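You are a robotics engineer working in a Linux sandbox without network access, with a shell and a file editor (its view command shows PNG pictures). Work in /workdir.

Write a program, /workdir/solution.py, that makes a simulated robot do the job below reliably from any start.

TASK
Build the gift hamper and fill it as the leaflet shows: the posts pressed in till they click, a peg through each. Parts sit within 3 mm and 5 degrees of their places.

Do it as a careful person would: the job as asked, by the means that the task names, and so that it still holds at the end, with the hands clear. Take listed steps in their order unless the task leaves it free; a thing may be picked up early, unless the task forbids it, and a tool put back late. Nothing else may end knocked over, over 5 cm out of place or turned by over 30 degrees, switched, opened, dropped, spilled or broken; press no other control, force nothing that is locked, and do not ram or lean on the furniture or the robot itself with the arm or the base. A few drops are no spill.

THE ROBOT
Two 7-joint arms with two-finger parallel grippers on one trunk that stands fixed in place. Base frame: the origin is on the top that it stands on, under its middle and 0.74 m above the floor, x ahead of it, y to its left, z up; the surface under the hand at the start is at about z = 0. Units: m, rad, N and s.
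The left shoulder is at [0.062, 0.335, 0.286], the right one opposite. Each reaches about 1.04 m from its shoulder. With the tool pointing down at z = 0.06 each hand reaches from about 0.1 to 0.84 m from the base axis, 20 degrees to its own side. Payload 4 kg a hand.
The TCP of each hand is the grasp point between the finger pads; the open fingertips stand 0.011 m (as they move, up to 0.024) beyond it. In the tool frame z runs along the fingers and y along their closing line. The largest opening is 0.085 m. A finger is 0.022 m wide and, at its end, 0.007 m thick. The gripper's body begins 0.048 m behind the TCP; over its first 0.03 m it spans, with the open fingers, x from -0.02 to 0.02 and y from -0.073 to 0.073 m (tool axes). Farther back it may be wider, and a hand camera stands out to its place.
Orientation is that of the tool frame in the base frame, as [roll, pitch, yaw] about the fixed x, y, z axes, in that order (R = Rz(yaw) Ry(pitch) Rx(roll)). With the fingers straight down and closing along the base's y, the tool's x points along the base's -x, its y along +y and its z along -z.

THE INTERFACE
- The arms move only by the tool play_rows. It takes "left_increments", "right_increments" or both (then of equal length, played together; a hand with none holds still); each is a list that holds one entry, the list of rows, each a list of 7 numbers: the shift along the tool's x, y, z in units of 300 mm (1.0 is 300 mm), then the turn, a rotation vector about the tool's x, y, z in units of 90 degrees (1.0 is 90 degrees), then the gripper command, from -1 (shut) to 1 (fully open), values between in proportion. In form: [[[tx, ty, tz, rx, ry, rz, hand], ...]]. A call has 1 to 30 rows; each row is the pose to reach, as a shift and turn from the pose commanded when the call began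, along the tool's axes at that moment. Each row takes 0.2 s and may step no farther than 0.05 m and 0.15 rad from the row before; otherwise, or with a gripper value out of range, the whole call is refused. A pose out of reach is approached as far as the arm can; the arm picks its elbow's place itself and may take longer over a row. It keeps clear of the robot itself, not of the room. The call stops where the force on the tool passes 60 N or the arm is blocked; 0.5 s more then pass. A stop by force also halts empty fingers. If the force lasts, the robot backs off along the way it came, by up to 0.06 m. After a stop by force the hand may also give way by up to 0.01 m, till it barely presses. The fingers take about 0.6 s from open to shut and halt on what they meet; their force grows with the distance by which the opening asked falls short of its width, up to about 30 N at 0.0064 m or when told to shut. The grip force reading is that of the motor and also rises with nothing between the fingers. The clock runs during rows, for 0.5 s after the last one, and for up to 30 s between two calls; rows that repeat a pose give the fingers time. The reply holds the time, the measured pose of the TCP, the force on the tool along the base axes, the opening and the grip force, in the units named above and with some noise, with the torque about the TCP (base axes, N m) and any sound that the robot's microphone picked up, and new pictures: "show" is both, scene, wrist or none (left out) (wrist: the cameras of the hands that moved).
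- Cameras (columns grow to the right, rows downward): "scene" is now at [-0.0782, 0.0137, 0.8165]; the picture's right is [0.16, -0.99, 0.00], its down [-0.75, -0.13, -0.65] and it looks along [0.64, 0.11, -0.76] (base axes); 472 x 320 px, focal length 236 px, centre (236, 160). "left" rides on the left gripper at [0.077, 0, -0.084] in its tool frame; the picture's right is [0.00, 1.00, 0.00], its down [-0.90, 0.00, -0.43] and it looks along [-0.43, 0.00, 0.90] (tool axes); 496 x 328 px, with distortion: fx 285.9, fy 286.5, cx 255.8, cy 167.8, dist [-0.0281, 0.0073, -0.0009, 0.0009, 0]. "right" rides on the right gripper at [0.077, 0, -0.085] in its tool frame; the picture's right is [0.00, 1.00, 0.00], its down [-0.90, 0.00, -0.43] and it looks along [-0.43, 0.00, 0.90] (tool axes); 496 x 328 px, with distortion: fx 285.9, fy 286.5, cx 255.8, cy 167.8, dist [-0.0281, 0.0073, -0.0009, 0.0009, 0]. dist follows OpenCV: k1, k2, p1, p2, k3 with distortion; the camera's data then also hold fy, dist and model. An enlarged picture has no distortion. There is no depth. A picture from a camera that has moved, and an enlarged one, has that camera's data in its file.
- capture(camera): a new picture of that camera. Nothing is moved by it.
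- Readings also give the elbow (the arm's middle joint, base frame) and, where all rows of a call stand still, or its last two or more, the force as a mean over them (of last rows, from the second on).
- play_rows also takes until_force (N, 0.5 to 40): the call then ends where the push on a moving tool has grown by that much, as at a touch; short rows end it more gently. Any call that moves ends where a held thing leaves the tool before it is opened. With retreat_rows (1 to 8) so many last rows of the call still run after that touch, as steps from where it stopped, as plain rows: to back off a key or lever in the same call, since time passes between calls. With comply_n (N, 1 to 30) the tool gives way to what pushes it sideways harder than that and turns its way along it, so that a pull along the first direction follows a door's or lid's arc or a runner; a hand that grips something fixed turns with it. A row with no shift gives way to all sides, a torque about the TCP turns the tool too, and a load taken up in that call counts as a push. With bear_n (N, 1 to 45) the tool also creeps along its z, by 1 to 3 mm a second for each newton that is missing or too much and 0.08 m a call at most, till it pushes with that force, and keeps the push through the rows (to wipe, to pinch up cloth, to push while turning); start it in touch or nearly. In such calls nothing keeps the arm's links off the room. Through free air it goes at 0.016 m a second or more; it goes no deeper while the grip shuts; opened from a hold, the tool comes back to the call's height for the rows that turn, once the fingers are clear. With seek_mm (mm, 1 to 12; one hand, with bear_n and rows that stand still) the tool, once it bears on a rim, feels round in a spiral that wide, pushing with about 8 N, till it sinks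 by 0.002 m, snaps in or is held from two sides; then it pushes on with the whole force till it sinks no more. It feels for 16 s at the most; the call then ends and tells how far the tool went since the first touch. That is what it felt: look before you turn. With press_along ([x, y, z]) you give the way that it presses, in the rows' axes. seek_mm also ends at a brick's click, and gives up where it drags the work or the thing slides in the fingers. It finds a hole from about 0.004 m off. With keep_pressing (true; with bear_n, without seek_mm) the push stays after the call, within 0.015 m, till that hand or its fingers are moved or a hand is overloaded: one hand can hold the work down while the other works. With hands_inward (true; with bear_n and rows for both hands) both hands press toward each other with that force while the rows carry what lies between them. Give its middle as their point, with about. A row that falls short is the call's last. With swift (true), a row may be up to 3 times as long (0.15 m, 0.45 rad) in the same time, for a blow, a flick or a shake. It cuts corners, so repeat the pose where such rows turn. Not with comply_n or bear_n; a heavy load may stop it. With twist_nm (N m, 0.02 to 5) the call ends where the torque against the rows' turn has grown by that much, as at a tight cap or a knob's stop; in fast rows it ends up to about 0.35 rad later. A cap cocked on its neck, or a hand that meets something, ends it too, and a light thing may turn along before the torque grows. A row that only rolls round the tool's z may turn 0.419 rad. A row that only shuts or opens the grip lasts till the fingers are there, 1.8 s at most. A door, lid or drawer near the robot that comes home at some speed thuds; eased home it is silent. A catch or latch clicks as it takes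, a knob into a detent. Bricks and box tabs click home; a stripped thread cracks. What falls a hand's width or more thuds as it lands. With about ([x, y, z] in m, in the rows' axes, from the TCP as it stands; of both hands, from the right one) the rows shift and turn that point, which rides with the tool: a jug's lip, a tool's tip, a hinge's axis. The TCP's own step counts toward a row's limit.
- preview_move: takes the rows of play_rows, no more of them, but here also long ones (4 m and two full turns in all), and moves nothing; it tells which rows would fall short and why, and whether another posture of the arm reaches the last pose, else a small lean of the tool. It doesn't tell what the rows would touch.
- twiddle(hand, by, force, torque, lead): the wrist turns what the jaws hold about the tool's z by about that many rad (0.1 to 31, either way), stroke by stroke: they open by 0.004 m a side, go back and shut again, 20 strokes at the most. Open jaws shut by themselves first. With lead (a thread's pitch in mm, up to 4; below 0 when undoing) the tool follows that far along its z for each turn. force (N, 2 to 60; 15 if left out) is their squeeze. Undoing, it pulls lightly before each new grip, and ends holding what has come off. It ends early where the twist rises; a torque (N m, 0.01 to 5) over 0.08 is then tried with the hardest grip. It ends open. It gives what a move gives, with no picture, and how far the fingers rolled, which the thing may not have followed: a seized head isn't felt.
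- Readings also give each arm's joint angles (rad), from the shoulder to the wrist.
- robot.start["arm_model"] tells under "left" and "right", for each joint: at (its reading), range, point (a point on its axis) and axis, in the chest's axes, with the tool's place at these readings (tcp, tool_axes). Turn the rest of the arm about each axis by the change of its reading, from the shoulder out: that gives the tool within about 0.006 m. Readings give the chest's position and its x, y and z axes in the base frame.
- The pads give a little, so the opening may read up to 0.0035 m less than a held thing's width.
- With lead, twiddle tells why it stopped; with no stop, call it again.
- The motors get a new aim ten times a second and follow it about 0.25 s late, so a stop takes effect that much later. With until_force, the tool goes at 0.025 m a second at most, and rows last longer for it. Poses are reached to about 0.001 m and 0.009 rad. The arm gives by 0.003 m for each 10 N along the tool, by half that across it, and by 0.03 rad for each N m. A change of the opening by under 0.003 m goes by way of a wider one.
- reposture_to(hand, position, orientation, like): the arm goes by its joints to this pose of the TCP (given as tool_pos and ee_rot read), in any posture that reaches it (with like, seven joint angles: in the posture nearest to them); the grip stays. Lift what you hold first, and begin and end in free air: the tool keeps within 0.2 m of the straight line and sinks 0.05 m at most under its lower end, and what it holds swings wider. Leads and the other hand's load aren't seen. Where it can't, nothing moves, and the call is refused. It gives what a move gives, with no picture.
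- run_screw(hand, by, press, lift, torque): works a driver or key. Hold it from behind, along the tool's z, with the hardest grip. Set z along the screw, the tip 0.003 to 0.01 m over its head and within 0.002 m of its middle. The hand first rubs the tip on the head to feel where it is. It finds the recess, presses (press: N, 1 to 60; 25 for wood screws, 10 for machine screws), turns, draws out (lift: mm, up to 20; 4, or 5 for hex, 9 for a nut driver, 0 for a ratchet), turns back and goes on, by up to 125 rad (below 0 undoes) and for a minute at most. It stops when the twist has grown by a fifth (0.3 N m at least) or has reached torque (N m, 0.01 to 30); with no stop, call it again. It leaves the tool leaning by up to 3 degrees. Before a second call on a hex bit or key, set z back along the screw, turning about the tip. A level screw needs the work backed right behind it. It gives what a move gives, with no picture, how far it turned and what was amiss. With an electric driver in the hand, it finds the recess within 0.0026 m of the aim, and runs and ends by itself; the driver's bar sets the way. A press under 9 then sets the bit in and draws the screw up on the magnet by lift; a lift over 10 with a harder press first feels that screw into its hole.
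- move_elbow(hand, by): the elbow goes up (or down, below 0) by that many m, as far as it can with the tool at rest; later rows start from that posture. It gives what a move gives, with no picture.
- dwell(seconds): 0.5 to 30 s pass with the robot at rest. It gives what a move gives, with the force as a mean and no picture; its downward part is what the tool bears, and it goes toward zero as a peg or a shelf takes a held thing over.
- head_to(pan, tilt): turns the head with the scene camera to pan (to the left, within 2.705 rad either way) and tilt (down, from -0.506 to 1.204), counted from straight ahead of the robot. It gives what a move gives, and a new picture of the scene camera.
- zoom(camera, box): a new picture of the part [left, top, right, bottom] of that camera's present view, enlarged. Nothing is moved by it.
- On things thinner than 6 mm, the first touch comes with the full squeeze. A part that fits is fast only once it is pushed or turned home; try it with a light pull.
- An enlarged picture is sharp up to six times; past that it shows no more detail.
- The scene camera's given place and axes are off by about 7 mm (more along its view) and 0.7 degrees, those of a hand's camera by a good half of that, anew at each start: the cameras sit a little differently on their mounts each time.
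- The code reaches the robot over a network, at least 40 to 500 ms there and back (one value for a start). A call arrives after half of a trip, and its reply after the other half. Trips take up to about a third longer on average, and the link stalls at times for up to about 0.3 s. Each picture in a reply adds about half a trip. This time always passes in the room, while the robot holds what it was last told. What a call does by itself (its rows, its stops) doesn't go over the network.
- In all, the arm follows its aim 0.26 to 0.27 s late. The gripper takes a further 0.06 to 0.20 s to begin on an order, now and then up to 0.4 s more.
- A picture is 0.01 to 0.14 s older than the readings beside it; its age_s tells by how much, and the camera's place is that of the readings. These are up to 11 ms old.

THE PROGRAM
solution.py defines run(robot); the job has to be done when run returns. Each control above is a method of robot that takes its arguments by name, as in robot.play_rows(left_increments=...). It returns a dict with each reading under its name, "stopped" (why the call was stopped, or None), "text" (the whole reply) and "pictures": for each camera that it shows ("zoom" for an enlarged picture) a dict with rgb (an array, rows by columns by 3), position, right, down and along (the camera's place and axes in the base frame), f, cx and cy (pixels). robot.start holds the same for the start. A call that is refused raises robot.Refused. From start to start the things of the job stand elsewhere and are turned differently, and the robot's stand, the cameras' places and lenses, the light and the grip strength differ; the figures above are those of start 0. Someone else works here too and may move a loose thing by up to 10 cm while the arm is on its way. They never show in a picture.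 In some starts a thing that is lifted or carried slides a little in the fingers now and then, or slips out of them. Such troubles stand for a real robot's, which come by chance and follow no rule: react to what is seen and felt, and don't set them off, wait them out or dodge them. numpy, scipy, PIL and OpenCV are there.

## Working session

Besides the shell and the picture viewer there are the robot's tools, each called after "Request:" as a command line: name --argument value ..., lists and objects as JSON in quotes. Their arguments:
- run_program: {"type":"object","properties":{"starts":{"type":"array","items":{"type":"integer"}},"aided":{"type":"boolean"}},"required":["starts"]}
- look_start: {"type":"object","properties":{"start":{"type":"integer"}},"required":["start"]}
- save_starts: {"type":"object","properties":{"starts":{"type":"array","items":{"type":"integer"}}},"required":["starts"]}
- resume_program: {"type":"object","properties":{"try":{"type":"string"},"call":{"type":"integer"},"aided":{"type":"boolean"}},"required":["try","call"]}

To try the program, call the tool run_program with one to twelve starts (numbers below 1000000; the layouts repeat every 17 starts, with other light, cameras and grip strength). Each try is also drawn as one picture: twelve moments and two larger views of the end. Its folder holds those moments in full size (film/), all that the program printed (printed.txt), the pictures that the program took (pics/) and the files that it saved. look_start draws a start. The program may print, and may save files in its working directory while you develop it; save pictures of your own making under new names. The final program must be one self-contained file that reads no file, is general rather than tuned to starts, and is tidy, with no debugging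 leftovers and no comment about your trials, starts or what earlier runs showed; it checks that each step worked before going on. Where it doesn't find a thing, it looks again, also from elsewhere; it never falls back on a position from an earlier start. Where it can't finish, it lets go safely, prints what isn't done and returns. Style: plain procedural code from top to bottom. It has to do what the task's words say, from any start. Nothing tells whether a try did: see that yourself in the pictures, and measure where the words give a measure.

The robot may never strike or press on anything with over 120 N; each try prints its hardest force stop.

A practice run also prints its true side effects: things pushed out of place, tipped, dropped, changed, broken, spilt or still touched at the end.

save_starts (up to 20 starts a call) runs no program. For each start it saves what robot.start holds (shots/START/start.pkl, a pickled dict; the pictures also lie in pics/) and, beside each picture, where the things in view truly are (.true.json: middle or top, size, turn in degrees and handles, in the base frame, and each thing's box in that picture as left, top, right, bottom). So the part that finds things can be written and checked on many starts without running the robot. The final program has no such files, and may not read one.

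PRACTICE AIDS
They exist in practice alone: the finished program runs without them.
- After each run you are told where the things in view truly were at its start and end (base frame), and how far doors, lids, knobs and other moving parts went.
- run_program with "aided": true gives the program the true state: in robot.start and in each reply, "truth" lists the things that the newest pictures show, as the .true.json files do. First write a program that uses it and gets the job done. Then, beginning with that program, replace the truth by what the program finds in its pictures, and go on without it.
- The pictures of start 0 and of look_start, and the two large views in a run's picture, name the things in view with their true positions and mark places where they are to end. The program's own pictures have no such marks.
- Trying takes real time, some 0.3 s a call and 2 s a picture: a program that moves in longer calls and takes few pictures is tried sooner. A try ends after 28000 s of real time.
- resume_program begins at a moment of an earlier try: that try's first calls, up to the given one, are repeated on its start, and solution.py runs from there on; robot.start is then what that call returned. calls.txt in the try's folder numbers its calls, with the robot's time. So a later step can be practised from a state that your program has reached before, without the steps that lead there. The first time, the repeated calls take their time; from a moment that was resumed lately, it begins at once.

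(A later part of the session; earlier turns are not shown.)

```bash
cd /workdir && ls && wc -l src/*.py dev/*.py && cat mk.sh && cat src/10_geometry.py src/20_arm.py
```

```text
__pycache__
acc.pkl
dev
mk.sh
mont.py
pics
runs
shots
solution.py
src
start0
tr.py
    81 src/10_geometry.py
   129 src/20_arm.py
   150 src/30_shapes.py
   269 src/40_vision.py
    84 src/50_finding.py
    98 src/55_detect.py
   112 src/60_clear.py
   140 src/65_plan.py
    38 src/68_steps.py
   191 src/70_sight.py
   224 src/80_handle.py
   124 src/90_main.py
    96 dev/base.py
    32 dev/collect.py
    43 dev/dims.py
    23 dev/e1.py
    24 dev/off.py
    20 dev/ortho.py
    25 dev/prep.py
    15 dev/show.py
    19 dev/t1.py
     9 dev/t10.py
    37 dev/t11.py
    22 dev/t2.py
    25 dev/t3.py
    32 dev/t4.py
    18 dev/t5.py
     4 dev/t6.py
    18 dev/t7.py
    10 dev/t8.py
    22 dev/t9.py
    90 dev/tail.py
     1 dev/x1.py
     7 dev/x2.py
  2232 total
#!/bin/bash
cd /workdir; cat src/*.py "$@" > solution.py; python3 -m py_compile solution.py
"""Builds the gift hamper of the leaflet and fills it.

Every part is found in the wrist cameras' pictures by fitting the edges of its shape, is gripped,
measured again in the hand, set into its place by sight and feel, and checked there.
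Poses are 4 x 4 matrices in the base frame, in metres; the parts' drawings are in millimetres.
"""
import itertools

import cv2
import numpy as np
from scipy.optimize import linear_sum_assignment
from scipy.spatial.transform import Rotation

MM = 0.001
HANDS = ("left", "right")
UP = np.array([0.0, 0.0, 1.0])
STATE = {}  # the robot's last reply, the arms' and cameras' models, and what is known of the parts


class Setback(Exception):
    """A step did not work; it may be tried again."""


# ---------------------------------------------------------------- poses

def pose(position=(0, 0, 0), turn=(0, 0, 0)):
    """The pose with this position and rotation vector."""
    matrix = np.eye(4)
    matrix[:3, :3] = cv2.Rodrigues(np.array(turn, float))[0]
    matrix[:3, 3] = position
    return matrix


def flat(x, y, z=0.0, yaw=0.0):
    return pose((x, y, z), (0, 0, yaw))


def inverse(matrix):
    return np.linalg.inv(matrix)


def apply(matrix, points):
    return np.asarray(points) @ matrix[:3, :3].T + matrix[:3, 3]


def turn_of(matrix):
    return Rotation.from_matrix(matrix[:3, :3]).as_rotvec()


def yaw_of(matrix):
    return np.arctan2(matrix[1, 0], matrix[0, 0])


def moved(matrix, shift):
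    """The same pose, shifted along the base's axes."""
    return pose(shift) @ matrix


def raised(matrix, height):
    return moved(matrix, height * UP)


def apart(first, second):
    """The distance and the angle between two poses."""
    return norm(first[:3, 3] - second[:3, 3]), norm(turn_of(inverse(first) @ second))


def between(start, end, part):
    """The pose this part of the way from the start to the end."""
    return moved(start @ pose(turn=part * turn_of(inverse(start) @ end)), part * (end - start)[:3, 3])


def norm(vector, axis=None):
    return np.linalg.norm(vector, axis=axis)


def pointing_down(position, yaw=0.0, lean=0.0):
    """A tool pose with the camera on the side that yaw points to; lean swings the fingers that way."""
    return flat(*position, yaw) @ pose(turn=(0, -lean, 0)) @ np.diag([1.0, -1.0, -1.0, 1.0])


# ---------------------------------------------------------------- the arms' kinematics

WRIST = 0.3095  # from the wrist's bending joint to the TCP
REACH = 0.728  # from the shoulder to that joint, with the elbow still a little bent


def read_arms(start):
    chest = np.array(start["chest position"])
    for hand in HANDS:
        model = start["arm_model"][hand]
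        axes = np.array(model["axis"])
        tcp = pose(chest + model["tcp"], Rotation.from_matrix(np.transpose(model["tool_axes"])).as_rotvec())
        STATE[hand] = {"at": np.array(model["at"]), "range": np.array(model["range"]), "tcp": tcp,
                       "points": chest + model["point"], "axes": axes / norm(axes, 1)[:, None],
                       "asked": 0.0853, "held": None, "mount": np.eye(4)}


def forward(hand, angles):
    """The tool's pose, and each joint's point and axis, at these joint angles."""
    arm = STATE[hand]
    turn, shift, points, axes = np.eye(3), np.zeros(3), [], []
    for point, axis, change in zip(arm["points"], arm["axes"], angles - arm["at"]):
        points.append(turn @ point + shift)
        axes.append(turn @ axis)
        turn = turn @ cv2.Rodrigues(axis * change)[0]
        shift = points[-1] - turn @ point
    whole = np.eye(4)
    whole[:3, :3], whole[:3, 3] = turn, shift
    return whole @ arm["tcp"], np.array(points), np.array(axes)


def stretch(hand, target):
    """How far the wrist is from the shoulder when the tool is at the target."""
    return norm(apply(target, (0, 0, -WRIST)) - STATE[hand]["points"][1])


def posture(hand, target):
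    """Joint angles with the elbow up that put the tool at the target, or None."""
    if not 0.3 < stretch(hand, target) < REACH:
        return None
    arm = STATE[hand]
    wrist = apply(target, (0, 0, -WRIST)) - arm["points"][1]
    angles = np.array([np.arctan2(wrist[1], wrist[0]) * arm["axes"][0][2], 0.7, 0.0, 1.3, 0.0, 1.1, 0.0])
    now, _, axes = forward(hand, angles)
    angles[6] = turn_of(target @ inverse(now)) @ axes[6]
    for _ in range(40):
        now, points, axes = forward(hand, angles)
        error = np.r_[target[:3, 3] - now[:3, 3], 0.3 * turn_of(target @ inverse(now))]
        if norm(error) < 0.5 * MM:
            angles[6] = (angles[6] + np.pi) % (2 * np.pi) - np.pi
            inside = np.minimum(angles - arm["range"][:, 0], arm["range"][:, 1] - angles)
            return angles if inside.min() > 0.12 and abs(angles[6]) < 2.75 and angles[5] > 0.15 else None
        jacobian = np.vstack([np.cross(axes, now[:3, 3] - points).T, 0.3 * axes.T])
        jacobian[:, 2] = 0
        step = jacobian.T @ np.linalg.solve(jacobian @ jacobian.T + 2e-5 * np.eye(6), error)
        angles = angles + step * min(1.0, 0.4 / np.abs(step).max())
    return None


# ---------------------------------------------------------------- moving

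FULL_OPENING = 0.0853


def reading(hand, name):
    return np.array(STATE["reply"][hand + "_" + name])


def take_reply(reply):
    STATE["reply"] = reply
    heard = " ".join(text for text in reply["text"].split("\n") if text.startswith("heard"))
    STATE["clicked"] = STATE.get("clicked") or "snap" in heard or "click" in heard
    for hand in HANDS:
        turn = Rotation.from_euler("xyz", reading(hand, "ee_rot")).as_rotvec()
        STATE[hand]["tool"] = pose(reading(hand, "tool_pos"), turn)
    return reply


def tool(hand):
    return STATE[hand]["tool"]


def tip_length(opening):
    """How far the fingertips stand beyond the TCP."""
    return np.interp(opening, (0.0, 0.012, 0.0211, 0.032, 0.0425, 0.053, 0.0642, 0.075, 0.0853),
                     (23.9, 24.2, 24.1, 23.3, 22.1, 20.3, 18.0, 14.8, 10.8)) * MM


def play(robot, hand, poses, **options):
    """Plays these tool poses as rows; returns the last reply."""
    back = inverse(tool(hand))
    grip = 2 * STATE[hand]["asked"] / FULL_OPENING - 1
    rows = [[*map(float, (back @ p)[:3, 3] / 0.3), *map(float, turn_of(back @ p) / (np.pi / 2)), float(grip)]
            for p in poses]
    reply = take_reply(robot.play_rows(**{hand + "_increments": [rows]}, **options))
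    part = STATE[hand]["held"]
    if part and reading(hand, "opening") < 0.0015:
        part["pose"], STATE[hand]["held"] = None, None
        raise Setback(f"the {part['kind']} slipped out of the fingers")
    return reply


def line(start, end, step=0.03):
    """The rows of a straight move."""
    count = int(np.max(np.divide(apart(start, end), (step, 0.13)))) + 1
    return [between(start, end, part) for part in np.arange(1, count + 1) / count]


def follow(robot, hand, rows):
    """Plays any number of rows through free air."""
    for first in range(0, len(rows), 28):
        ahead = rows[first:first + 28]
        reply = play(robot, hand, (line(tool(hand), ahead[0], 0.045) + ahead[1:])[:30])
        if reply["stopped"]:
            raise Setback("a move was stopped: " + reply["stopped"])


def repose(robot, hand, target):
    """Takes the arm to the target by its joints, into the posture with the elbow up."""
    take_reply(robot.reposture_to(hand=hand, position=target[:3, 3].tolist(), like=posture(hand, target).tolist(),
                                  orientation=Rotation.from_matrix(target[:3, :3]).as_euler("xyz").tolist()))


def set_opening(robot, hand, opening):
    if opening != STATE[hand]["asked"]:
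        STATE[hand]["asked"] = opening
        play(robot, hand, [tool(hand)])
```

```bash
cd /workdir && cat src/30_shapes.py src/40_vision.py
```

```text
# ---------------------------------------------------------------- the parts' shapes

ROUNDING = 0.15  # the edges are eased, so that they show a little inside the drawing


def block(length, width, bottom, top, x=0.0, y=0.0):
    return [(x - length / 2, y - width / 2, bottom), (x + length / 2, y + width / 2, top)]


def corners(low, high):
    return np.array(list(itertools.product(*zip(low, high))))


def carve(blocks, cuts):
    """The boxes that fill the blocks less the cuts, and their outer edges as (from, to, outward)."""
    blocks, cuts = np.array(blocks, float).reshape(-1, 2, 3), np.array(cuts, float).reshape(-1, 2, 3)
    planes = [np.unique(np.r_[blocks[..., a].ravel(), cuts[..., a].ravel()]) for a in range(3)]
    middles = np.stack(np.meshgrid(*[(p[1:] + p[:-1]) / 2 for p in planes], indexing="ij"), -1)[..., None, :]
    full = [((middles > b[:, 0]) & (middles < b[:, 1])).all(-1).any(-1) for b in (blocks, cuts)]
    full = full[0] & ~full[1]
    edges = []
    for a, b, c in ((0, 1, 2), (1, 2, 0), (2, 0, 1)):
        cells = np.pad(full.transpose(a, b, c), 1)
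        for j, k in itertools.product(range(len(planes[b])), range(len(planes[c]))):
            round_edge = cells[:, j:j + 2, k:k + 2].reshape(-1, 4)
            corner = np.where(round_edge.sum(1) == 1, round_edge.argmax(1), -1)
            for which, run_of in itertools.groupby(range(len(corner)), corner.__getitem__):
                if which >= 0:
                    run_of, edge = list(run_of), np.zeros((3, 3))
                    edge[:2, a] = planes[a][run_of[0] - 1], planes[a][run_of[-1]]
                    edge[:, b] = planes[b][j], planes[b][j], 1 - 2 * (which // 2)
                    edge[:, c] = planes[c][k], planes[c][k], 1 - 2 * (which % 2)
                    edges.append(edge)
    boxes = []
    for cell in np.argwhere(full):
        if full[tuple(cell)]:
            end = cell + 1
            for a in range(3):
                while end[a] < full.shape[a] and full[tuple(map(slice, cell, end + np.eye(3, dtype=int)[a]))].all():
                    end[a] += 1
            full[tuple(map(slice, cell, end))] = False
            boxes.append([[planes[a][i[a]] for a in range(3)] for i in (cell, end)])
    return boxes, edges


def outline(corners, height):
    """The edges of a level polygon round the part's middle."""
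    corners = np.c_[corners, np.full(len(corners), height)]
    return [np.array([a, b, np.r_[(a + b)[:2] / norm((a + b)[:2]), 1]])
            for a, b in zip(corners, np.roll(corners, -1, 0))]


def ring(radius, height):
    angles = np.linspace(0, 2 * np.pi, 48, endpoint=False)
    return outline(radius * np.c_[np.cos(angles), np.sin(angles)], height)


def disc(radius, bottom, top):
    """Boxes that nearly fill a cylinder."""
    return [block(2 * radius * np.cos(a), 2 * radius * np.sin(a), bottom, top) for a in (0.3, 0.62, 0.95, 1.27)]


def shape(colour, blocks=(), cuts=(), fill=(), lines=(), face=None, spacing=2.0):
    """A part as it lies on the table: points along its edges, and boxes that fill it."""
    boxes, edges = carve(blocks, cuts) if blocks else ([], [])
    points, tangents, outward = [], [], []
    for a, b, out in edges + list(lines):
        count = max(1, int((norm(b - a) - 1) / spacing))
        for part in (np.arange(count) + 1) / (count + 1):
            points.append(a + part * (b - a) - ROUNDING * out)
            tangents.append((b - a) / norm(b - a))
            outward.append(out)
    boxes = np.array(list(boxes) + list(fill)) * MM
    inside = np.random.default_rng(0).uniform(boxes[:, 0].min(0), boxes[:, 1].max(0), (4000, 1, 3))
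    inside = inside[((inside > boxes[:, 0]) & (inside < boxes[:, 1])).all(2).any(1), 0]
    return {"colour": colour, "skin": inside[:150], "points": np.array(points) * MM, "tangents": np.array(tangents),
            "outward": np.array(outward), "boxes": boxes,
            "corners": corners(boxes[:, 0].min(0), boxes[:, 1].max(0)),
            "face": boxes[:, 1, 2].max() if face is None else face * MM}


def tray(height, grooves):
    return shape("bamboo", [block(160, 124, 5, height), block(147, 111, 0, 5)],
                 [block(148, 112, 9, height)] + [block(a, b, 9, height, x) for a, b, x in grooves], spacing=3)


def tea_bar(colour):
    return shape(colour, [block(104, 43, 0, 24)])


def jar(colour):
    model = shape(colour, fill=disc(23.6, 3.5, 27) + disc(19.6, 0, 41.7), face=42,
                  lines=ring(20, 42) + ring(20.1, 33) + ring(24, 3.5))
    return {**model, "skin": model["skin"] * (0.75, 0.75, 0) + 0.042 * UP}


def peg():
    """A square bar with tapered tips."""
    half, tip = 4.65, 2.8
    eighth = (((0, half, half), (19.6, half, half), (0, 1, 1)), ((19.6, half, half), (25, tip, tip), (0.3, 1, 1)),
              ((25, 0, tip), (25, tip, tip), (1, 0, 1)), ((25, tip, 0), (25, tip, tip), (1, 1, 0)))
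    return shape("bamboo", fill=[block(39, 9, 0, 9), block(50, 5.4, 1.8, 7.2)], spacing=0.7,
                 lines=[np.multiply(edge, signs) + np.outer((4.5, 4.5, 0), UP)
                        for edge in eighth for signs in itertools.product((-1, 1), repeat=3)])


def finger_pads():
    """The sharp edges of the open fingers' pads, in the tool's frame."""
    lines = (((10.8, 49.5, -25), (10.8, 49.5, 5)), ((10.8, 44.37, -25), (10.8, 44.37, 5)),
             ((10.8, 44.7, -26.2), (10.8, 49.2, -26.2)), ((-11.2, 42.85, -20), (-11.2, 42.85, 6)),
             ((-7, 42.85, 11.3), (7, 42.85, 11.3)))
    return shape("charcoal", fill=[block(20, 20, -90, -80)], spacing=1,
                 lines=[np.array([a, b, (0, 0, 0)]) * (1, side, 1) for a, b in lines for side in (-1, 1)])


def leaflet_stand():
    """A board that leans back from its foot, on a base plate."""
    foot, top, back = ([(x, y, z) for y in (-213, 213)] for x, z in ((0, 3), (150, 262), (195, 3)))
    lines = [foot, top, back, *zip(foot, top), *zip(foot, back)]
    steps = [[(0.57 * z - 10, -225, z), (160, 225, z + 38)] for z in range(0, 266, 38)]
    return shape("white", fill=steps + [block(215, 450, 0, 4, 97)], spacing=8,
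                 lines=[np.array([a, b, (0, 0, 0)]) for a, b in lines])


POST_X = 88  # the mortises, from the plinth's middle
POST_TOP = np.array([93, 0, 6]) * MM
SLOTS = (-39, -13, 13, 39)  # the rack's slots, from its middle
SHAPES = {
    "pads": finger_pads(),
    "stand": leaflet_stand(),
    "rack": shape("charcoal", [block(140, 104, 0, 14)], [block(140, 5, 5, 14, 0, y) for y in SLOTS], spacing=4),
    "plinth": shape("rosewood", [block(210, 140, 0, 16)],
                    [block(148.4, 112.4, 11, 16)] + [block(12.6, 22.6, 4, 16, x) for x in (-POST_X, POST_X)],
                    spacing=3),
    "deep tray": tray(59, [(154, 5, 0), (5, 118, 0)]),
    "shallow tray": tray(41, [(5, 118, -25.3), (5, 118, 25.3)]),
    "long divider": shape("rosewood", [block(153, 4, 0, 30)], [block(5, 4, 15, 30)]),
    "short divider": shape("rosewood", [block(117, 4, 0, 30)], [block(5, 4, 0, 15)]),
    "plain divider": shape("bamboo", [block(117, 4, 0, 25)]),
    "dark jar": jar("red"),
    "pale jar": jar("yellow"),
    "red bar": tea_bar("red"),
    "green bar": tea_bar("green"),
    "blue bar": tea_bar("blue"),
    "lid": shape("bamboo", [block(160, 124, 5, 11.5), block(147, 111, 0, 5)], fill=disc(9, 11.5, 28.5), face=11.5,
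                 spacing=3),
    "post": shape("rosewood", [block(186, 22, 0, 12), block(140, 34, 0, 12, -11)], [block(10.4, 10, 0, 12, 78.2)]),
    "rail": shape("rosewood", [block(220, 34, 0, 14)], [block(13.2, 23.2, 0, 14, x) for x in (-POST_X, POST_X)]),
    "peg": peg(),
}
# ---------------------------------------------------------------- pictures

def camera_of(picture):
    axes = np.transpose([picture["right"], picture["down"], picture["along"]])
    return pose(picture["position"], Rotation.from_matrix(axes).as_rotvec())


def read_cameras(start):
    STATE["scene"] = {"given mount": np.eye(4), "mount": np.eye(4)}
    for hand in HANDS:
        picture = start["pictures"][hand]
        STATE[hand]["given mount"] = STATE[hand]["mount"] = inverse(tool(hand)) @ camera_of(picture)
        STATE[hand]["whole view"] = as_view(hand, picture)


def as_view(camera, picture):
    """A picture with the tool's pose as it was taken."""
    return {"camera": camera, "image": np.asarray(picture["rgb"], np.float32), "f": picture["f"],
            "middle": np.array([picture["cx"], picture["cy"]]) - 0.5, "blockers": [], "clear": None,
            "tool": camera_of(picture) @ inverse(STATE[camera]["given mount"])}


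def blockers(hand, place):
    """The fingers and what they hold, which hide a part of the hand's picture."""
    found = [(place, finger_boxes(reading(hand, "opening")) + [[-1 * MM], [1 * MM]])]
    if STATE[hand]["held"]:
        found.append((place @ STATE[hand]["in hand"], SHAPES[STATE[hand]["held"]["kind"]]["boxes"]))
    return found


def look(robot, hand, *things):
    """A picture of the hand's camera, enlarged as far as it still shows these things, if any are named."""
    whole = {**STATE[hand]["whole view"], "tool": tool(hand)}
    size = np.array(whole["image"].shape[1::-1])
    low, high = np.zeros(2), size
    if things:
        places = pixels(whole, np.concatenate([apply(place, SHAPES[kind]["corners"]) for kind, place in things]))
        low, high = np.clip(places.min(0) - 35, 0, size), np.clip(places.max(0) + 35, 0, size)
        span = size * np.clip(((high - low) / size).max(), 0.35, 1)
        low = np.clip((low + high - span) / 2, 0, size - span)
        high = low + span
    view = as_view(hand, robot.zoom(camera=hand, box=[int(v) for v in (*low, *high)])["pictures"]["zoom"])
    view["blockers"] = blockers(hand, view["tool"])
    STATE[hand]["tool"] = view["tool"]
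    return view


def eye(view):
    return view["tool"] @ STATE[view["camera"]]["mount"]


def pixels(view, points):
    seen = apply(inverse(eye(view)), points)
    return view["f"] * seen[..., :2] / np.maximum(seen[..., 2:], 1e-3) + view["middle"]


def in_picture(view, places, border=3):
    return ((places > border) & (places < np.array(view["image"].shape[1::-1]) - 1 - border)).all(-1)


def colours_at(image, places):
    places = places.astype(np.float32)
    return cv2.remap(image, places[..., 0], places[..., 1], cv2.INTER_LINEAR, borderMode=cv2.BORDER_REPLICATE)


def finger_boxes(opening):
    """The fingers and their links, in the tool's frame."""
    tip, gap = tip_length(opening) / MM, opening / 2 / MM
    boxes = []
    for side in (-1, 1):
        for width, inner, outer, near, far in ((22, 0, 7.2, 0, 38), (22, 7, 14, 6.5, 38), (30, -3, 30, 38, 58),
                                               (40, -8, 42, 58, 80)):
            boxes.append(block(width, outer - inner, tip - far, tip - near, 0, side * (gap + (inner + outer) / 2)))
    return np.array(boxes) * MM


def hidden(points, source, place, boxes):
    """Which points lie behind these boxes, which stand at this pose, as seen from the source."""
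    back = inverse(place)
    start = apply(back, points)
    way = apply(back, source) - start
    way = 1 / np.where(np.abs(way) < 1e-9, 1e-9, way)
    ends = (boxes[None] - start[:, None, None]) * way[:, None, None]
    enter, leave = ends.min(2).max(2), ends.max(2).min(2)
    return ((enter < leave) & (leave > 0) & (enter < 1)).any(1)


def unexplained(view, known):
    """The pixels that show neither the hand, nor its load, nor one of these things."""
    mask = np.ones(view["image"].shape[:2], np.uint8)
    for place, boxes in view["blockers"] + [(place, SHAPES[kind]["boxes"]) for kind, place in known if kind != "stand"]:
        for box in boxes:
            cv2.fillConvexPoly(mask, cv2.convexHull(pixels(view, apply(place, corners(*box))).astype(np.int32)), 0)
    return mask.astype(np.float32)


def covered(view, points, others):
    """Which points the picture does not show: they are outside it, or behind the fingers or other things."""
    source, middle = eye(view)[:3, 3], points.mean(0)
    way, size = (source - middle) / norm(source - middle), norm(points - middle, 1).max()
    lost = ~in_picture(view, pixels(view, points), 5)
    for place, boxes in view["blockers"] + [(place, SHAPES[kind]["boxes"]) for kind, place in others]:
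        if norm(np.cross(place[:3, 3] - middle, way)) < size + norm(np.abs(boxes).max((0, 1))) and not lost.all():
            lost[~lost] = hidden(points[~lost], source, place, boxes)
    return lost


# ---------------------------------------------------------------- fitting a shape's edges to pictures

def edge_samples(kind, place, view, others):
    """The part's visible edge points in the picture, their normals there, and how they shift across
    the edge (px) when the part or the camera moves along and about its own axes."""
    model = SHAPES[kind]
    lifted = apply(place, model["points"] + 0.45 * MM * model["outward"])
    keep = np.flatnonzero(~covered(view, lifted, [(kind, place)] + others) | (kind in ("pads", "stand")))
    into = inverse(eye(view)) @ place
    points = model["points"][keep]
    seen, ways = apply(into, points), model["tangents"][keep] @ into[:3, :3].T
    flat_seen = seen[:, :2] / seen[:, 2:]
    along = ways[:, :2] - flat_seen * ways[:, 2:]
    long_enough = norm(along, 1) > 0.25
    normals = np.c_[-along[:, 1], along[:, 0]] / np.maximum(norm(along, 1), 1e-6)[:, None]
    pull = np.c_[normals, -(normals * flat_seen).sum(1)] * view["f"] / seen[:, 2:]
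    own = pull @ into[:3, :3]
    samples = {"index": keep, "at": view["f"] * flat_seen + view["middle"], "normal": normals,
               "part": np.c_[own, np.cross(points, own)], "camera": -np.c_[pull, np.cross(seen, pull)],
               "scale": view["f"] / seen[:, 2]}
    return {key: value[long_enough] for key, value in samples.items()}


def edge_profiles(view, samples, reach):
    """The picture's slope across each edge point, in half pixels from -reach to reach."""
    across = np.arange(-2 * reach - 4, 2 * reach + 5) / 2
    places = samples["at"][:, None] + across[None, :, None] * samples["normal"][:, None]
    along = samples["normal"][:, None, ::-1] * (1, -1)
    strip = sum(colours_at(view["image"], places + step * along) for step in (-2, -1, 0, 1, 2)) / 5
    slope = (strip[:, 6:-2] - strip[:, 2:-6] + 0.5 * (strip[:, 7:-1] - strip[:, 1:-7])
             + strip[:, 5:-3] - strip[:, 3:-5]) / 4.5
    grey = slope.mean(2, keepdims=True)
    steep = np.sqrt((grey[..., 0] ** 2) + 2 * ((slope - grey) ** 2).sum(2))
    if view["clear"] is not None:
        steep *= colours_at(view["clear"], places[:, 4:-4])
    return steep, strip[:, 4:-4].mean(2)


def edge_strength(steep, brightness):
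    return steep ** 2 / (steep ** 2 + (1.5 + 0.025 * brightness) ** 2)


def nearest_edges(view, samples, reach):
    """The offset (px) of the best edge near each point, and its strength from 0 to 1."""
    steep, brightness = edge_profiles(view, samples, reach + 1)
    offsets = (np.arange(1, steep.shape[1] - 1) - (steep.shape[1] - 1) / 2) / 2
    before, here, after = steep[:, :-2], steep[:, 1:-1], steep[:, 2:]
    merit = ((here > before) & (here >= after)) * here * np.exp(-2 * (offsets / reach) ** 2)
    best = np.arange(len(steep)), merit.argmax(1)
    bend = np.minimum(before[best] + after[best] - 2 * here[best], -1e-6)
    offset = offsets[best[1]] + np.clip(0.25 * (before[best] - after[best]) / bend, -0.25, 0.25)
    return offset, edge_strength(here[best], brightness[:, 1:-1][best]) * (merit[best] > 0)


def search(kind, place, view, spread, others):
    """The pose within about this spread (along and about the part's axes) that lays most edges on edges."""
    samples = edge_samples(kind, place, view, others)
    if len(samples["at"]) < 8:
        return place
    samples = {key: value[::len(value) // 300 + 1] for key, value in samples.items()}
    shift = samples["part"] @ spread
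    reach = int(np.clip(2.5 * np.percentile(norm(shift, 1), 90), 4, 70))
    strength = edge_strength(*edge_profiles(view, samples, reach))
    strength = strength - 0.8 * cv2.blur(strength, (21, 1))
    chance = np.random.default_rng(0)
    trials, rows = chance.normal(size=(2500, 6)), np.arange(len(shift))
    for width in (0.3, 0.15, 0.07, 0.03):
        blur = max(1.0, 2 * 0.7 * width * np.median(norm(shift, 1)))
        smooth = cv2.GaussianBlur(cv2.dilate(strength, np.ones((1, 2 * int(blur / 2) + 1))), (0, 1), blur)
        columns = np.clip(np.rint(2 * (trials @ shift.T + reach)).astype(int), 0, 4 * reach)
        merit = smooth[rows, columns].mean(1) - 0.002 * (trials ** 2).sum(1)
        best = trials[np.argsort(-merit)[:25]]
        trials = np.r_[best, np.repeat(best, 40, 0) + width * chance.normal(size=(1000, 6))]
    return place @ pose(*np.split(spread @ best[0], 2))


def edge_weights(offset, strength, width):
    return strength ** 2 / (1 + (offset / width) ** 2) ** 2


def refine(kind, place, views, spread, others, anchor):
    """Least squares on the nearest edges, held to the anchor pose by the spread.
    Returns the pose and the share of the visible edges that the pictures bear out."""
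    support = 0.0
    for reach, width in ((3, 2.0), (3, 1.2), (2, 0.9), (2, 0.9)):
        off = inverse(place) @ anchor
        matrix, right = np.eye(6), np.linalg.solve(spread, np.r_[off[:3, 3], turn_of(off)])
        found = []
        for view in views:
            samples = edge_samples(kind, place, view, others)
            if len(samples["at"]):
                offset, strength = nearest_edges(view, samples, reach)
                shift, weight = samples["part"] @ spread, 0.5 * edge_weights(offset, strength, width)
                matrix += shift.T @ (shift * weight[:, None])
                right += shift.T @ (offset * weight)
                found += list(strength * (np.abs(offset) < np.maximum(1.0, 0.4 * MM * samples["scale"])))
        place = place @ pose(*np.split(spread @ np.linalg.solve(matrix, right), 2))
        support = np.sum(found) / (len(found) + 5)
    return place, support


def fit(kind, place, views, spread, others=(), frame=None):
    """Fits the part to the views. The spread is along and about the axes of the frame; without one, along
    and about the base's axes at the part."""
    into = inverse(place) @ (pose(place[:3, 3]) if frame is None else frame)
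    turn = into[:3, :3]
    spread = np.block([[turn, np.cross(into[:3, 3], turn.T).T], [np.zeros((3, 3)), turn]]) * np.maximum(spread, 1e-5)
    return refine(kind, search(kind, place, views[0], spread, list(others)), views, spread, list(others), place)


def level(shift, turn):
    """The spread of a part that lies flat."""
    return shift, shift, 0, 0, 0, turn


def seat_camera(view):
    """Shifts the camera on its hand till the open fingers show where they should."""
    pads, support = fit("pads", view["tool"], [view], (0.005, 0.005, 0.005, 0, 0, 0.008), frame=view["tool"])
    if support > 0.6:
        STATE[view["camera"]]["mount"] = inverse(pads) @ eye(view)


def fit_mounts(parts, views):
    """Finds where the cameras truly sit on the hands, from views of the fingers and of parts that lie flat."""
    places = [place for _, place in parts] + [view["tool"] for view in views]
    sightings = []
    for count, view in enumerate(views):
        for number, (kind, place) in [*enumerate(parts), (len(parts) + count, ("pads", view["tool"]))]:
            others = parts[:number] + parts[number + 1:]
            if len(edge_samples(kind, place, view, others)["at"]) > 0.25 * len(SHAPES[kind]["points"]):
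                spread = np.array((0.004, 0.004, 0.002, 0.006, 0.006, 0.02)) * (0.2 if kind == "pads" else 1)
                apparent, support = fit(kind, place, [view], spread, others)
                samples = edge_samples(kind, apparent, view, others)
                if support > 0.55:
                    offset, strength = nearest_edges(view, samples, 2)
                    sightings.append((view, number, SHAPES[kind]["points"][samples["index"]], samples["normal"],
                                      samples["at"] + offset[:, None] * samples["normal"],
                                      edge_weights(offset, strength, 0.9) * (3 if kind == "pads" else 1)))
    spread = np.r_[np.tile(np.repeat((0.005, 0.008), 3), 2), np.tile(level(0.02, 0.1), len(parts)),
                   np.zeros(6 * len(views))] + 1e-7
    for step in range(12):
        matrix, right = np.eye(len(spread)), np.zeros(len(spread))
        for number, hand in enumerate(HANDS):
            off = inverse(STATE[hand]["mount"]) @ STATE[hand]["given mount"]
            right[6 * number:6 * number + 6] = np.r_[off[:3, 3], turn_of(off)] / spread[:6]
        for view, number, points, normals, found, weight in sightings:
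            into = inverse(eye(view)) @ places[number]
            seen = apply(into, points)
            miss = ((found - pixels(view, apply(places[number], points))) * normals).sum(1)
            pull = np.c_[normals, -(normals * seen[:, :2]).sum(1) / seen[:, 2]] * view["f"] / seen[:, 2:]
            own = pull @ into[:3, :3]
            which = np.r_[6 * HANDS.index(view["camera"]) + np.arange(6), 12 + 6 * number + np.arange(6)]
            shift = np.c_[-pull, -np.cross(seen, pull), own, np.cross(points, own)] * spread[which]
            if step > 2:
                weight = weight / (1 + (miss / 0.7) ** 2) / (1 + np.average(miss ** 2, weights=weight) / 0.64)
            matrix[np.ix_(which, which)] += shift.T @ (shift * weight[:, None])
            right[which] += shift.T @ (miss * weight)
        changes = [pose(c[:3], c[3:]) for c in (np.linalg.solve(matrix, right) * spread).reshape(-1, 6)]
        for hand, change in zip(HANDS, changes):
            STATE[hand]["mount"] = STATE[hand]["mount"] @ change
        places = [place @ change for place, change in zip(places, changes[2:])]
    return places[:len(parts)]
```

```bash
cd /workdir && cat src/50_finding.py src/55_detect.py src/60_clear.py
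```

```text
# ---------------------------------------------------------------- finding parts in a picture

# Colours as (log red/green, log blue/green, log brightness), less those of the mat.
TINTS = (("mat", 0, 0, -0.1), ("rosewood", 0.49, -0.03, -0.35), ("bamboo", 0.34, -0.2, 0.15), ("red", 1.05, 0.03, -0.25),
         ("red", 0.68, 0.08, 0.25), ("yellow", 0.36, -0.75, 0.2), ("green", -0.16, -0.27, -0.15),
         ("blue", -0.13, 0.39, -0.2), ("charcoal", 0.18, 0.18, -0.85), ("white", 0.22, 0.08, 0.6))
BENCH = np.array([[0.33, -0.47], [0.88, 0.76]])  # the corners of the region that is searched
CELL = 2 * MM


def tints(image):
    logs = np.log(cv2.GaussianBlur(image, (0, 0), 0.7) + 6)
    return np.dstack([logs[..., 0] - logs[..., 1], logs[..., 2] - logs[..., 1], logs.mean(2)])


def read_mat(view):
    tint = tints(view["image"])
    STATE[view["camera"]]["mat"] = np.median(tint[(tint[..., 0] < -0.08) & (tint[..., 2] > 3.8)], 0)


def share(view, colour):
    """How surely each pixel has this colour."""
    if "shares" not in view:
        tint = tints(view["image"]) - STATE[view["camera"]]["mat"]
        far = np.array([(((tint - t[1:]) / (0.1, 0.1, 0.4)) ** 2).sum(2) for t in TINTS], np.float32)
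        likely = np.exp(0.5 * (far.min(0) - far))
        view["shares"] = likely / likely.sum(0)
    return view["shares"][[t[0] == colour for t in TINTS]].sum(0)


def colour_match(kind, place, view, others):
    """The share of the part's visible surface that has its colour; labels and glare count for neither."""
    points = apply(place, SHAPES[kind]["skin"])
    places = pixels(view, points[~covered(view, points, others)])[None]
    if not places.size:
        return 0.0
    own, white = (colours_at(share(view, colour), places).sum() for colour in (SHAPES[kind]["colour"], "white"))
    return (own + 0.1 * white) / (places.shape[1] - 0.8 * white + 1)


def plan_view(view, layers, height, middle, yaw, reach):
    """The layers as they would look from straight above, if all lay at this height; also the plan's pose."""
    frame = flat(*middle, height, yaw) @ flat(-reach, -reach)
    into = inverse(eye(view)) @ frame
    lens = np.array([[view["f"], 0, view["middle"][0]], [0, view["f"], view["middle"][1]], [0, 0, 1]])
    size = int(2 * reach / CELL)
    return cv2.warpPerspective(layers, lens @ (into[:3, [0, 1, 3]] * (CELL, CELL, 1)), (size, size),
                               flags=cv2.INTER_LINEAR | cv2.WARP_INVERSE_MAP), frame


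def likely_places(kind, rest, view, known, count):
    """The poses on the table where an oblong of the part's size and colour stands out best."""
    model, source, along = SHAPES[kind], eye(view)[:3, 3], eye(view)[:3, 2]
    middle, reach = (source - along * source[2] / min(along[2], -0.5))[:2], 0.85 * source[2]
    bounds = apply(rest, model["corners"])
    length, width = np.rint(np.ptp(bounds, axis=0)[:2] / CELL).astype(int) | 1
    height = model["face"] + rest[2, 3] if rest[2, 2] > 0.9 else bounds[:, 2].max()
    clear = unexplained(view, known)
    grey = np.log(cv2.GaussianBlur(view["image"].mean(2), (0, 0), 0.7) + 6)
    own = share(view, model["colour"])
    layers = np.dstack([clear, clear * own, clear * share(view, "white"), grey])
    found = []
    for yaw in np.arange(0, np.pi, max(0.07, 6 / length) if length != width else np.pi):
        plan, frame = plan_view(view, layers, height, middle, yaw, reach)
        inner, outer = (cv2.boxFilter(plan, -1, (length + more, width + more), normalize=False) for more in (0, 6))
        merit = inner[..., 1] / (inner[..., 0] - 0.6 * inner[..., 2] + 0.1 * length * width)
        merit -= 0.6 * (outer - inner)[..., 1] / ((outer - inner)[..., 0] + 10)
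        for axis, along, across in ((0, length, width), (1, width, length)):
            edge = np.minimum(1, 8 * np.abs(np.gradient(plan[..., 3], axis=axis))
                              + 3 * np.abs(np.gradient(plan[..., 1], axis=axis))) * (plan[..., 0] > 0.99)
            edge = cv2.blur(edge, (along, 1) if axis == 0 else (1, along))
            merit += 0.2 * (np.roll(edge, across // 2, axis) + np.roll(edge, -(across // 2), axis))
        merit *= inner[..., 0] > 0.6 * length * width
        for row, column in np.argwhere((merit > 0.55) & (merit == cv2.dilate(merit, np.ones((9, 9))))):
            spot = apply(frame, (column * CELL, row * CELL, 0))[:2]
            if (spot > BENCH[0]).all() and (spot < BENCH[1]).all():
                found.append((merit[row, column], *spot, yaw))
    best = []
    for merit, x, y, yaw in sorted(found, reverse=True):
        if len(best) < count and all(np.hypot(x - b[0], y - b[1]) > 0.012 or abs(np.sin(yaw - b[2])) > 0.3 for b in best):
            best.append((x, y, yaw))
    return [flat(x, y, 0, yaw) @ rest for x, y, yaw in best]


def visible(kind, place, view, others=()):
    """The share of the part that the picture shows."""
    return 1 - covered(view, apply(place, SHAPES[kind]["skin"]), list(others)).mean()


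def stands_out(kind, place, view):
    """The share of the table just round the part that has another colour than the part."""
    bounds = apply(place, SHAPES[kind]["corners"]) - place[:3, 3]
    hull = cv2.convexHull(bounds[:, :2].astype(np.float32))[:, 0]
    rim = np.concatenate([np.linspace(a, b, 8) + 0.005 * (b - a)[::-1] * (1, -1) / (norm(b - a) + 1e-9)
                          for a, b in zip(hull, np.roll(hull, -1, 0))])
    points = np.c_[rim + place[:2, 3], np.zeros(len(rim))]
    places = pixels(view, points[~covered(view, points, [(kind, place)])])[None]
    return 1 - colours_at(share(view, SHAPES[kind]["colour"]), places).mean() if places.size else 1.0


def judge(kind, place, views, others):
    """Fits the part to each view that shows it; returns the best pose and the mean merit."""
    fits = []
    for view in views:
        weight = visible(kind, place, view, others)
        if weight > 0.5:
            seen, support = fit(kind, place, [view], level(0.003, 0.03), others)
            merit = support * colour_match(kind, seen, view, others) * stands_out(kind, seen, view) ** 0.5
            fits.append((merit, weight ** 3, seen))
    if not fits:
        return place, 0.0
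    merits, weights, places = zip(*fits)
    return places[np.argmax(np.multiply(merits, weights))], np.average(merits, weights=weights)


def overlap(first, second):
    return gap(first[1], SHAPES[first[0]]["boxes"], second[1], SHAPES[second[0]]["boxes"]) < -0.004


def candidates(kind, views, count, known):
    """Places on the table where such a part may lie, each with its merit."""
    found = []
    for view, rest in itertools.product(views, [np.eye(4)]):
        for place in likely_places(kind, rest, view, known, count):
            if not any(overlap((kind, place), other) for other in known):
                turns = (0, np.pi) if kind == "post" else (0,)
                place, support = max((fit(kind, place @ flat(0, 0, 0, turn), [view], level(0.005, 0.06), known)
                                      for turn in turns), key=lambda result: result[1])
                if (support * colour_match(kind, place, view, known) > 0.25
                        and all(apart(place, other)[0] > 0.004 for _, other, _ in found)):
                    found.append((kind, *judge(kind, place, views, known)))
    return found


def in_slot(kind, place, views):
    """The pose and merit of such a divider in this slot of the rack."""
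    fits = []
    for view in views:
        if visible(kind, place, view) > 0.8:
            seen, support = fit(kind, place, [view], (0.003, 0.0015, 0, 0, 0, 0.015), scenery(kind="rack"), place)
            fits.append((seen, support * colour_match(kind, seen, view, scenery(kind="rack"))))
    return (max(fits, key=lambda result: result[1])[0], np.mean([merit for _, merit in fits])) if fits else (place, 0)


def missing_parts():
    return [part for part in STATE["parts"] if part["pose"] is None]


def detect_dividers(views):
    """Shares the missing dividers out among the rack's slots."""
    missing = [part for part in missing_parts() if "divider" in part["kind"]]
    for _, rack in scenery(kind="rack") if missing else ():
        slots = [rack @ flat(0, y * MM, 5 * MM) for y in SLOTS]
        slots = [slot for slot in slots if all(
            apart(slot, place)[0] > 0.013 for kind, place in scenery() if "divider" in kind)]
        fits = [[in_slot(part["kind"], slot, views) for slot in slots] for part in missing]
        for row, column in zip(*linear_sum_assignment([[-merit for _, merit in row] for row in fits])):
            if fits[row][column][1] > 0.25:
                missing[row]["pose"] = fits[row][column][0]


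def detect(views, kinds):
    """Gives the missing parts of these kinds the best places that do not overlap a known thing."""
    wanted = [part["kind"] for part in missing_parts() if part["kind"] in kinds]
    found = [candidate for kind in sorted(set(wanted))
             for candidate in candidates(kind, views, 2 + wanted.count(kind), scenery())]
    for kind, place, merit in sorted(found, key=lambda candidate: -candidate[2]):
        missing = [part for part in missing_parts() if part["kind"] == kind]
        if missing and merit > (0.2 if kind == "rack" else 0.3) and not any(
                overlap((kind, place), other) or apart(place, other[1])[0] < 0.004 for other in scenery()):
            missing[0]["pose"] = place


def find_stands(view):
    """The leaflets stand before the arms' shoulders, the left one facing the robot, the right one the parts."""
    for middle in (flat(0.13, 0.35), flat(0.38, -0.16, 0, np.pi)):
        fits = [fit("stand", middle @ flat(x, y, 0, yaw), [view], (0.015, 0.015, 0.004, 0.008, 0.008, 0.05))
                for x in (-0.04, 0, 0.04) for y in (-0.04, 0, 0.04) for yaw in (-0.15, 0, 0.15)]
        place = max(fits, key=lambda result: result[1])[0]
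        STATE["parts"].append({"kind": "stand", "pose": flat(*place[:2, 3], 0, yaw_of(place)), "built": False})


# ---------------------------------------------------------------- keeping clear

def scenery(*without, kind=None):
    """The kinds and poses of the things whose place is known, but for these and for what is in a hand."""
    without += tuple(STATE[hand]["held"] for hand in HANDS)
    return [(part["kind"], part["pose"]) for part in STATE["parts"] if part["pose"] is not None
            and kind in (None, part["kind"]) and not any(part is other for other in without)]


def tool_boxes(opening):
    body = [block(46, 150, -78, -48), block(180, 130, -160, -75, 24), block(104, 104, -360, -160)]
    return np.r_[finger_boxes(opening), np.array(body) * MM]


def gap(place, boxes, other_place, other_boxes):
    """Two sets of boxes are at least this far apart; it is below zero where they overlap."""
    relative = inverse(other_place) @ place
    own = relative[:3, :3].T
    axes = np.r_[np.eye(3), own, np.cross(np.eye(3)[:, None], own[None]).reshape(9, 3)]
    lengths = norm(axes, 1)
    axes = (axes[lengths > 0.05] / lengths[lengths > 0.05, None]).T
    distances = np.abs((apply(relative, boxes.mean(1)) @ axes)[:, None] - other_boxes.mean(1) @ axes)
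    distances -= (np.ptp(boxes, axis=1) @ np.abs(own @ axes))[:, None] / 2 + np.ptp(other_boxes, axis=1) @ np.abs(axes) / 2
    return distances.max(2).min()


def lowest(place, boxes):
    return (apply(place, boxes.mean(1))[:, 2] - np.ptp(boxes, axis=1) @ np.abs(place[2, :3]) / 2).min()


def clearance(place, boxes, obstacles):
    """The least gap between these boxes and the obstacles, up to 0.05 m."""
    middles, sizes, least = apply(place, boxes.mean(1)), norm(np.ptp(boxes, axis=1), 1) / 2, 0.05
    for kind, other in obstacles:
        near = norm(middles - other[:3, 3], 1) < sizes + norm(SHAPES[kind]["corners"], 1).max() + least
        if near.any():
            least = min(least, gap(place, boxes[near], other, SHAPES[kind]["boxes"]))
    return least


def reachable(hand, target):
    """The joint angles for this pose, if there are any with which the arm's links pass the stands."""
    angles = posture(hand, target)
    if angles is None:
        return None
    shoulder, elbow, wrist = forward(hand, angles)[1][[1, 3, 5]]
    points = np.r_[np.linspace(shoulder, elbow, 22), np.linspace(elbow, wrist, 12)]
    boxes = SHAPES["stand"]["boxes"]
    for _, stand in scenery(kind="stand"):
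        local = apply(inverse(stand), points)[:, None]
        if norm(np.maximum(0, np.maximum(boxes[:, 0] - local, local - boxes[:, 1])), 2).min() < 0.05:
            return None
    return angles


def room(hand, target):
    """The least gap of the hand and its load to anything, and their height over the table."""
    bodies = [(target, tool_boxes(reading(hand, "opening")))] + blockers(hand, target)[1:]
    return min(clearance(*body, scenery()) for body in bodies), min(lowest(*body) for body in bodies)


def lifted(hand, place, height):
    """The pose raised to at least this height, and drawn toward the shoulder as far as the reach needs."""
    if height > place[2, 3]:
        place = raised(place, height - place[2, 3])
    for _ in range(20):
        if reachable(hand, place) is not None or stretch(hand, place) < 0.6:
            break
        inward = (STATE[hand]["points"][1] - apply(place, (0, 0, -WRIST))) * (1, 1, 0)
        place = moved(place, 0.006 * inward / norm(inward))
    return place


def swing(hand, start, end):
    """The rows of a move in which each joint turns evenly, or None."""
    first, last = posture(hand, start), posture(hand, end)
    if first is None or last is None:
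        return None
    trial = [forward(hand, angles)[0] for angles in np.linspace(first, last, 9)]
    steps = np.array([apart(a, b) for a, b in zip(trial, trial[1:])]) / (0.035, 0.11)
    return [forward(hand, angles)[0] for angles in np.linspace(first, last, int(8 * steps.max()) + 2)[1:-1]] + [end]


def route(hand, target):
    """Rows that take the tool to the target over all that is in the way, or None."""
    now = tool(hand)
    for height in np.arange(min(now[2, 3], target[2, 3]), 0.46, 0.025):
        start, end = lifted(hand, now, height), lifted(hand, target, height)
        across = swing(hand, start, end)
        if across is not None and all(np.all(np.array(room(hand, row)) > (0.018, 0.068)) for row in [start] + across):
            down = line(end, target)
            if all(room(hand, row)[0] > 0 for row in down):
                return line(now, start) + across + down
    return None


def travel(robot, hand, target):
    """Takes the tool to a pose in free air, with the other arm out of the way."""
    other = HANDS[1 - HANDS.index(hand)]
    if STATE["working"] == other:
        STATE["working"] = None
        travel(robot, other, PARKED[other])
    STATE["working"] = hand
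    rows = route(hand, target)
    if rows is None:
        raise Setback("no free way was found")
    follow(robot, hand, rows + [target])


PARKED = {"left": pointing_down((0.5, 0.6, 0.34), 0, 0.2), "right": pointing_down((0.5, -0.45, 0.34), 0, 0.2)}
```

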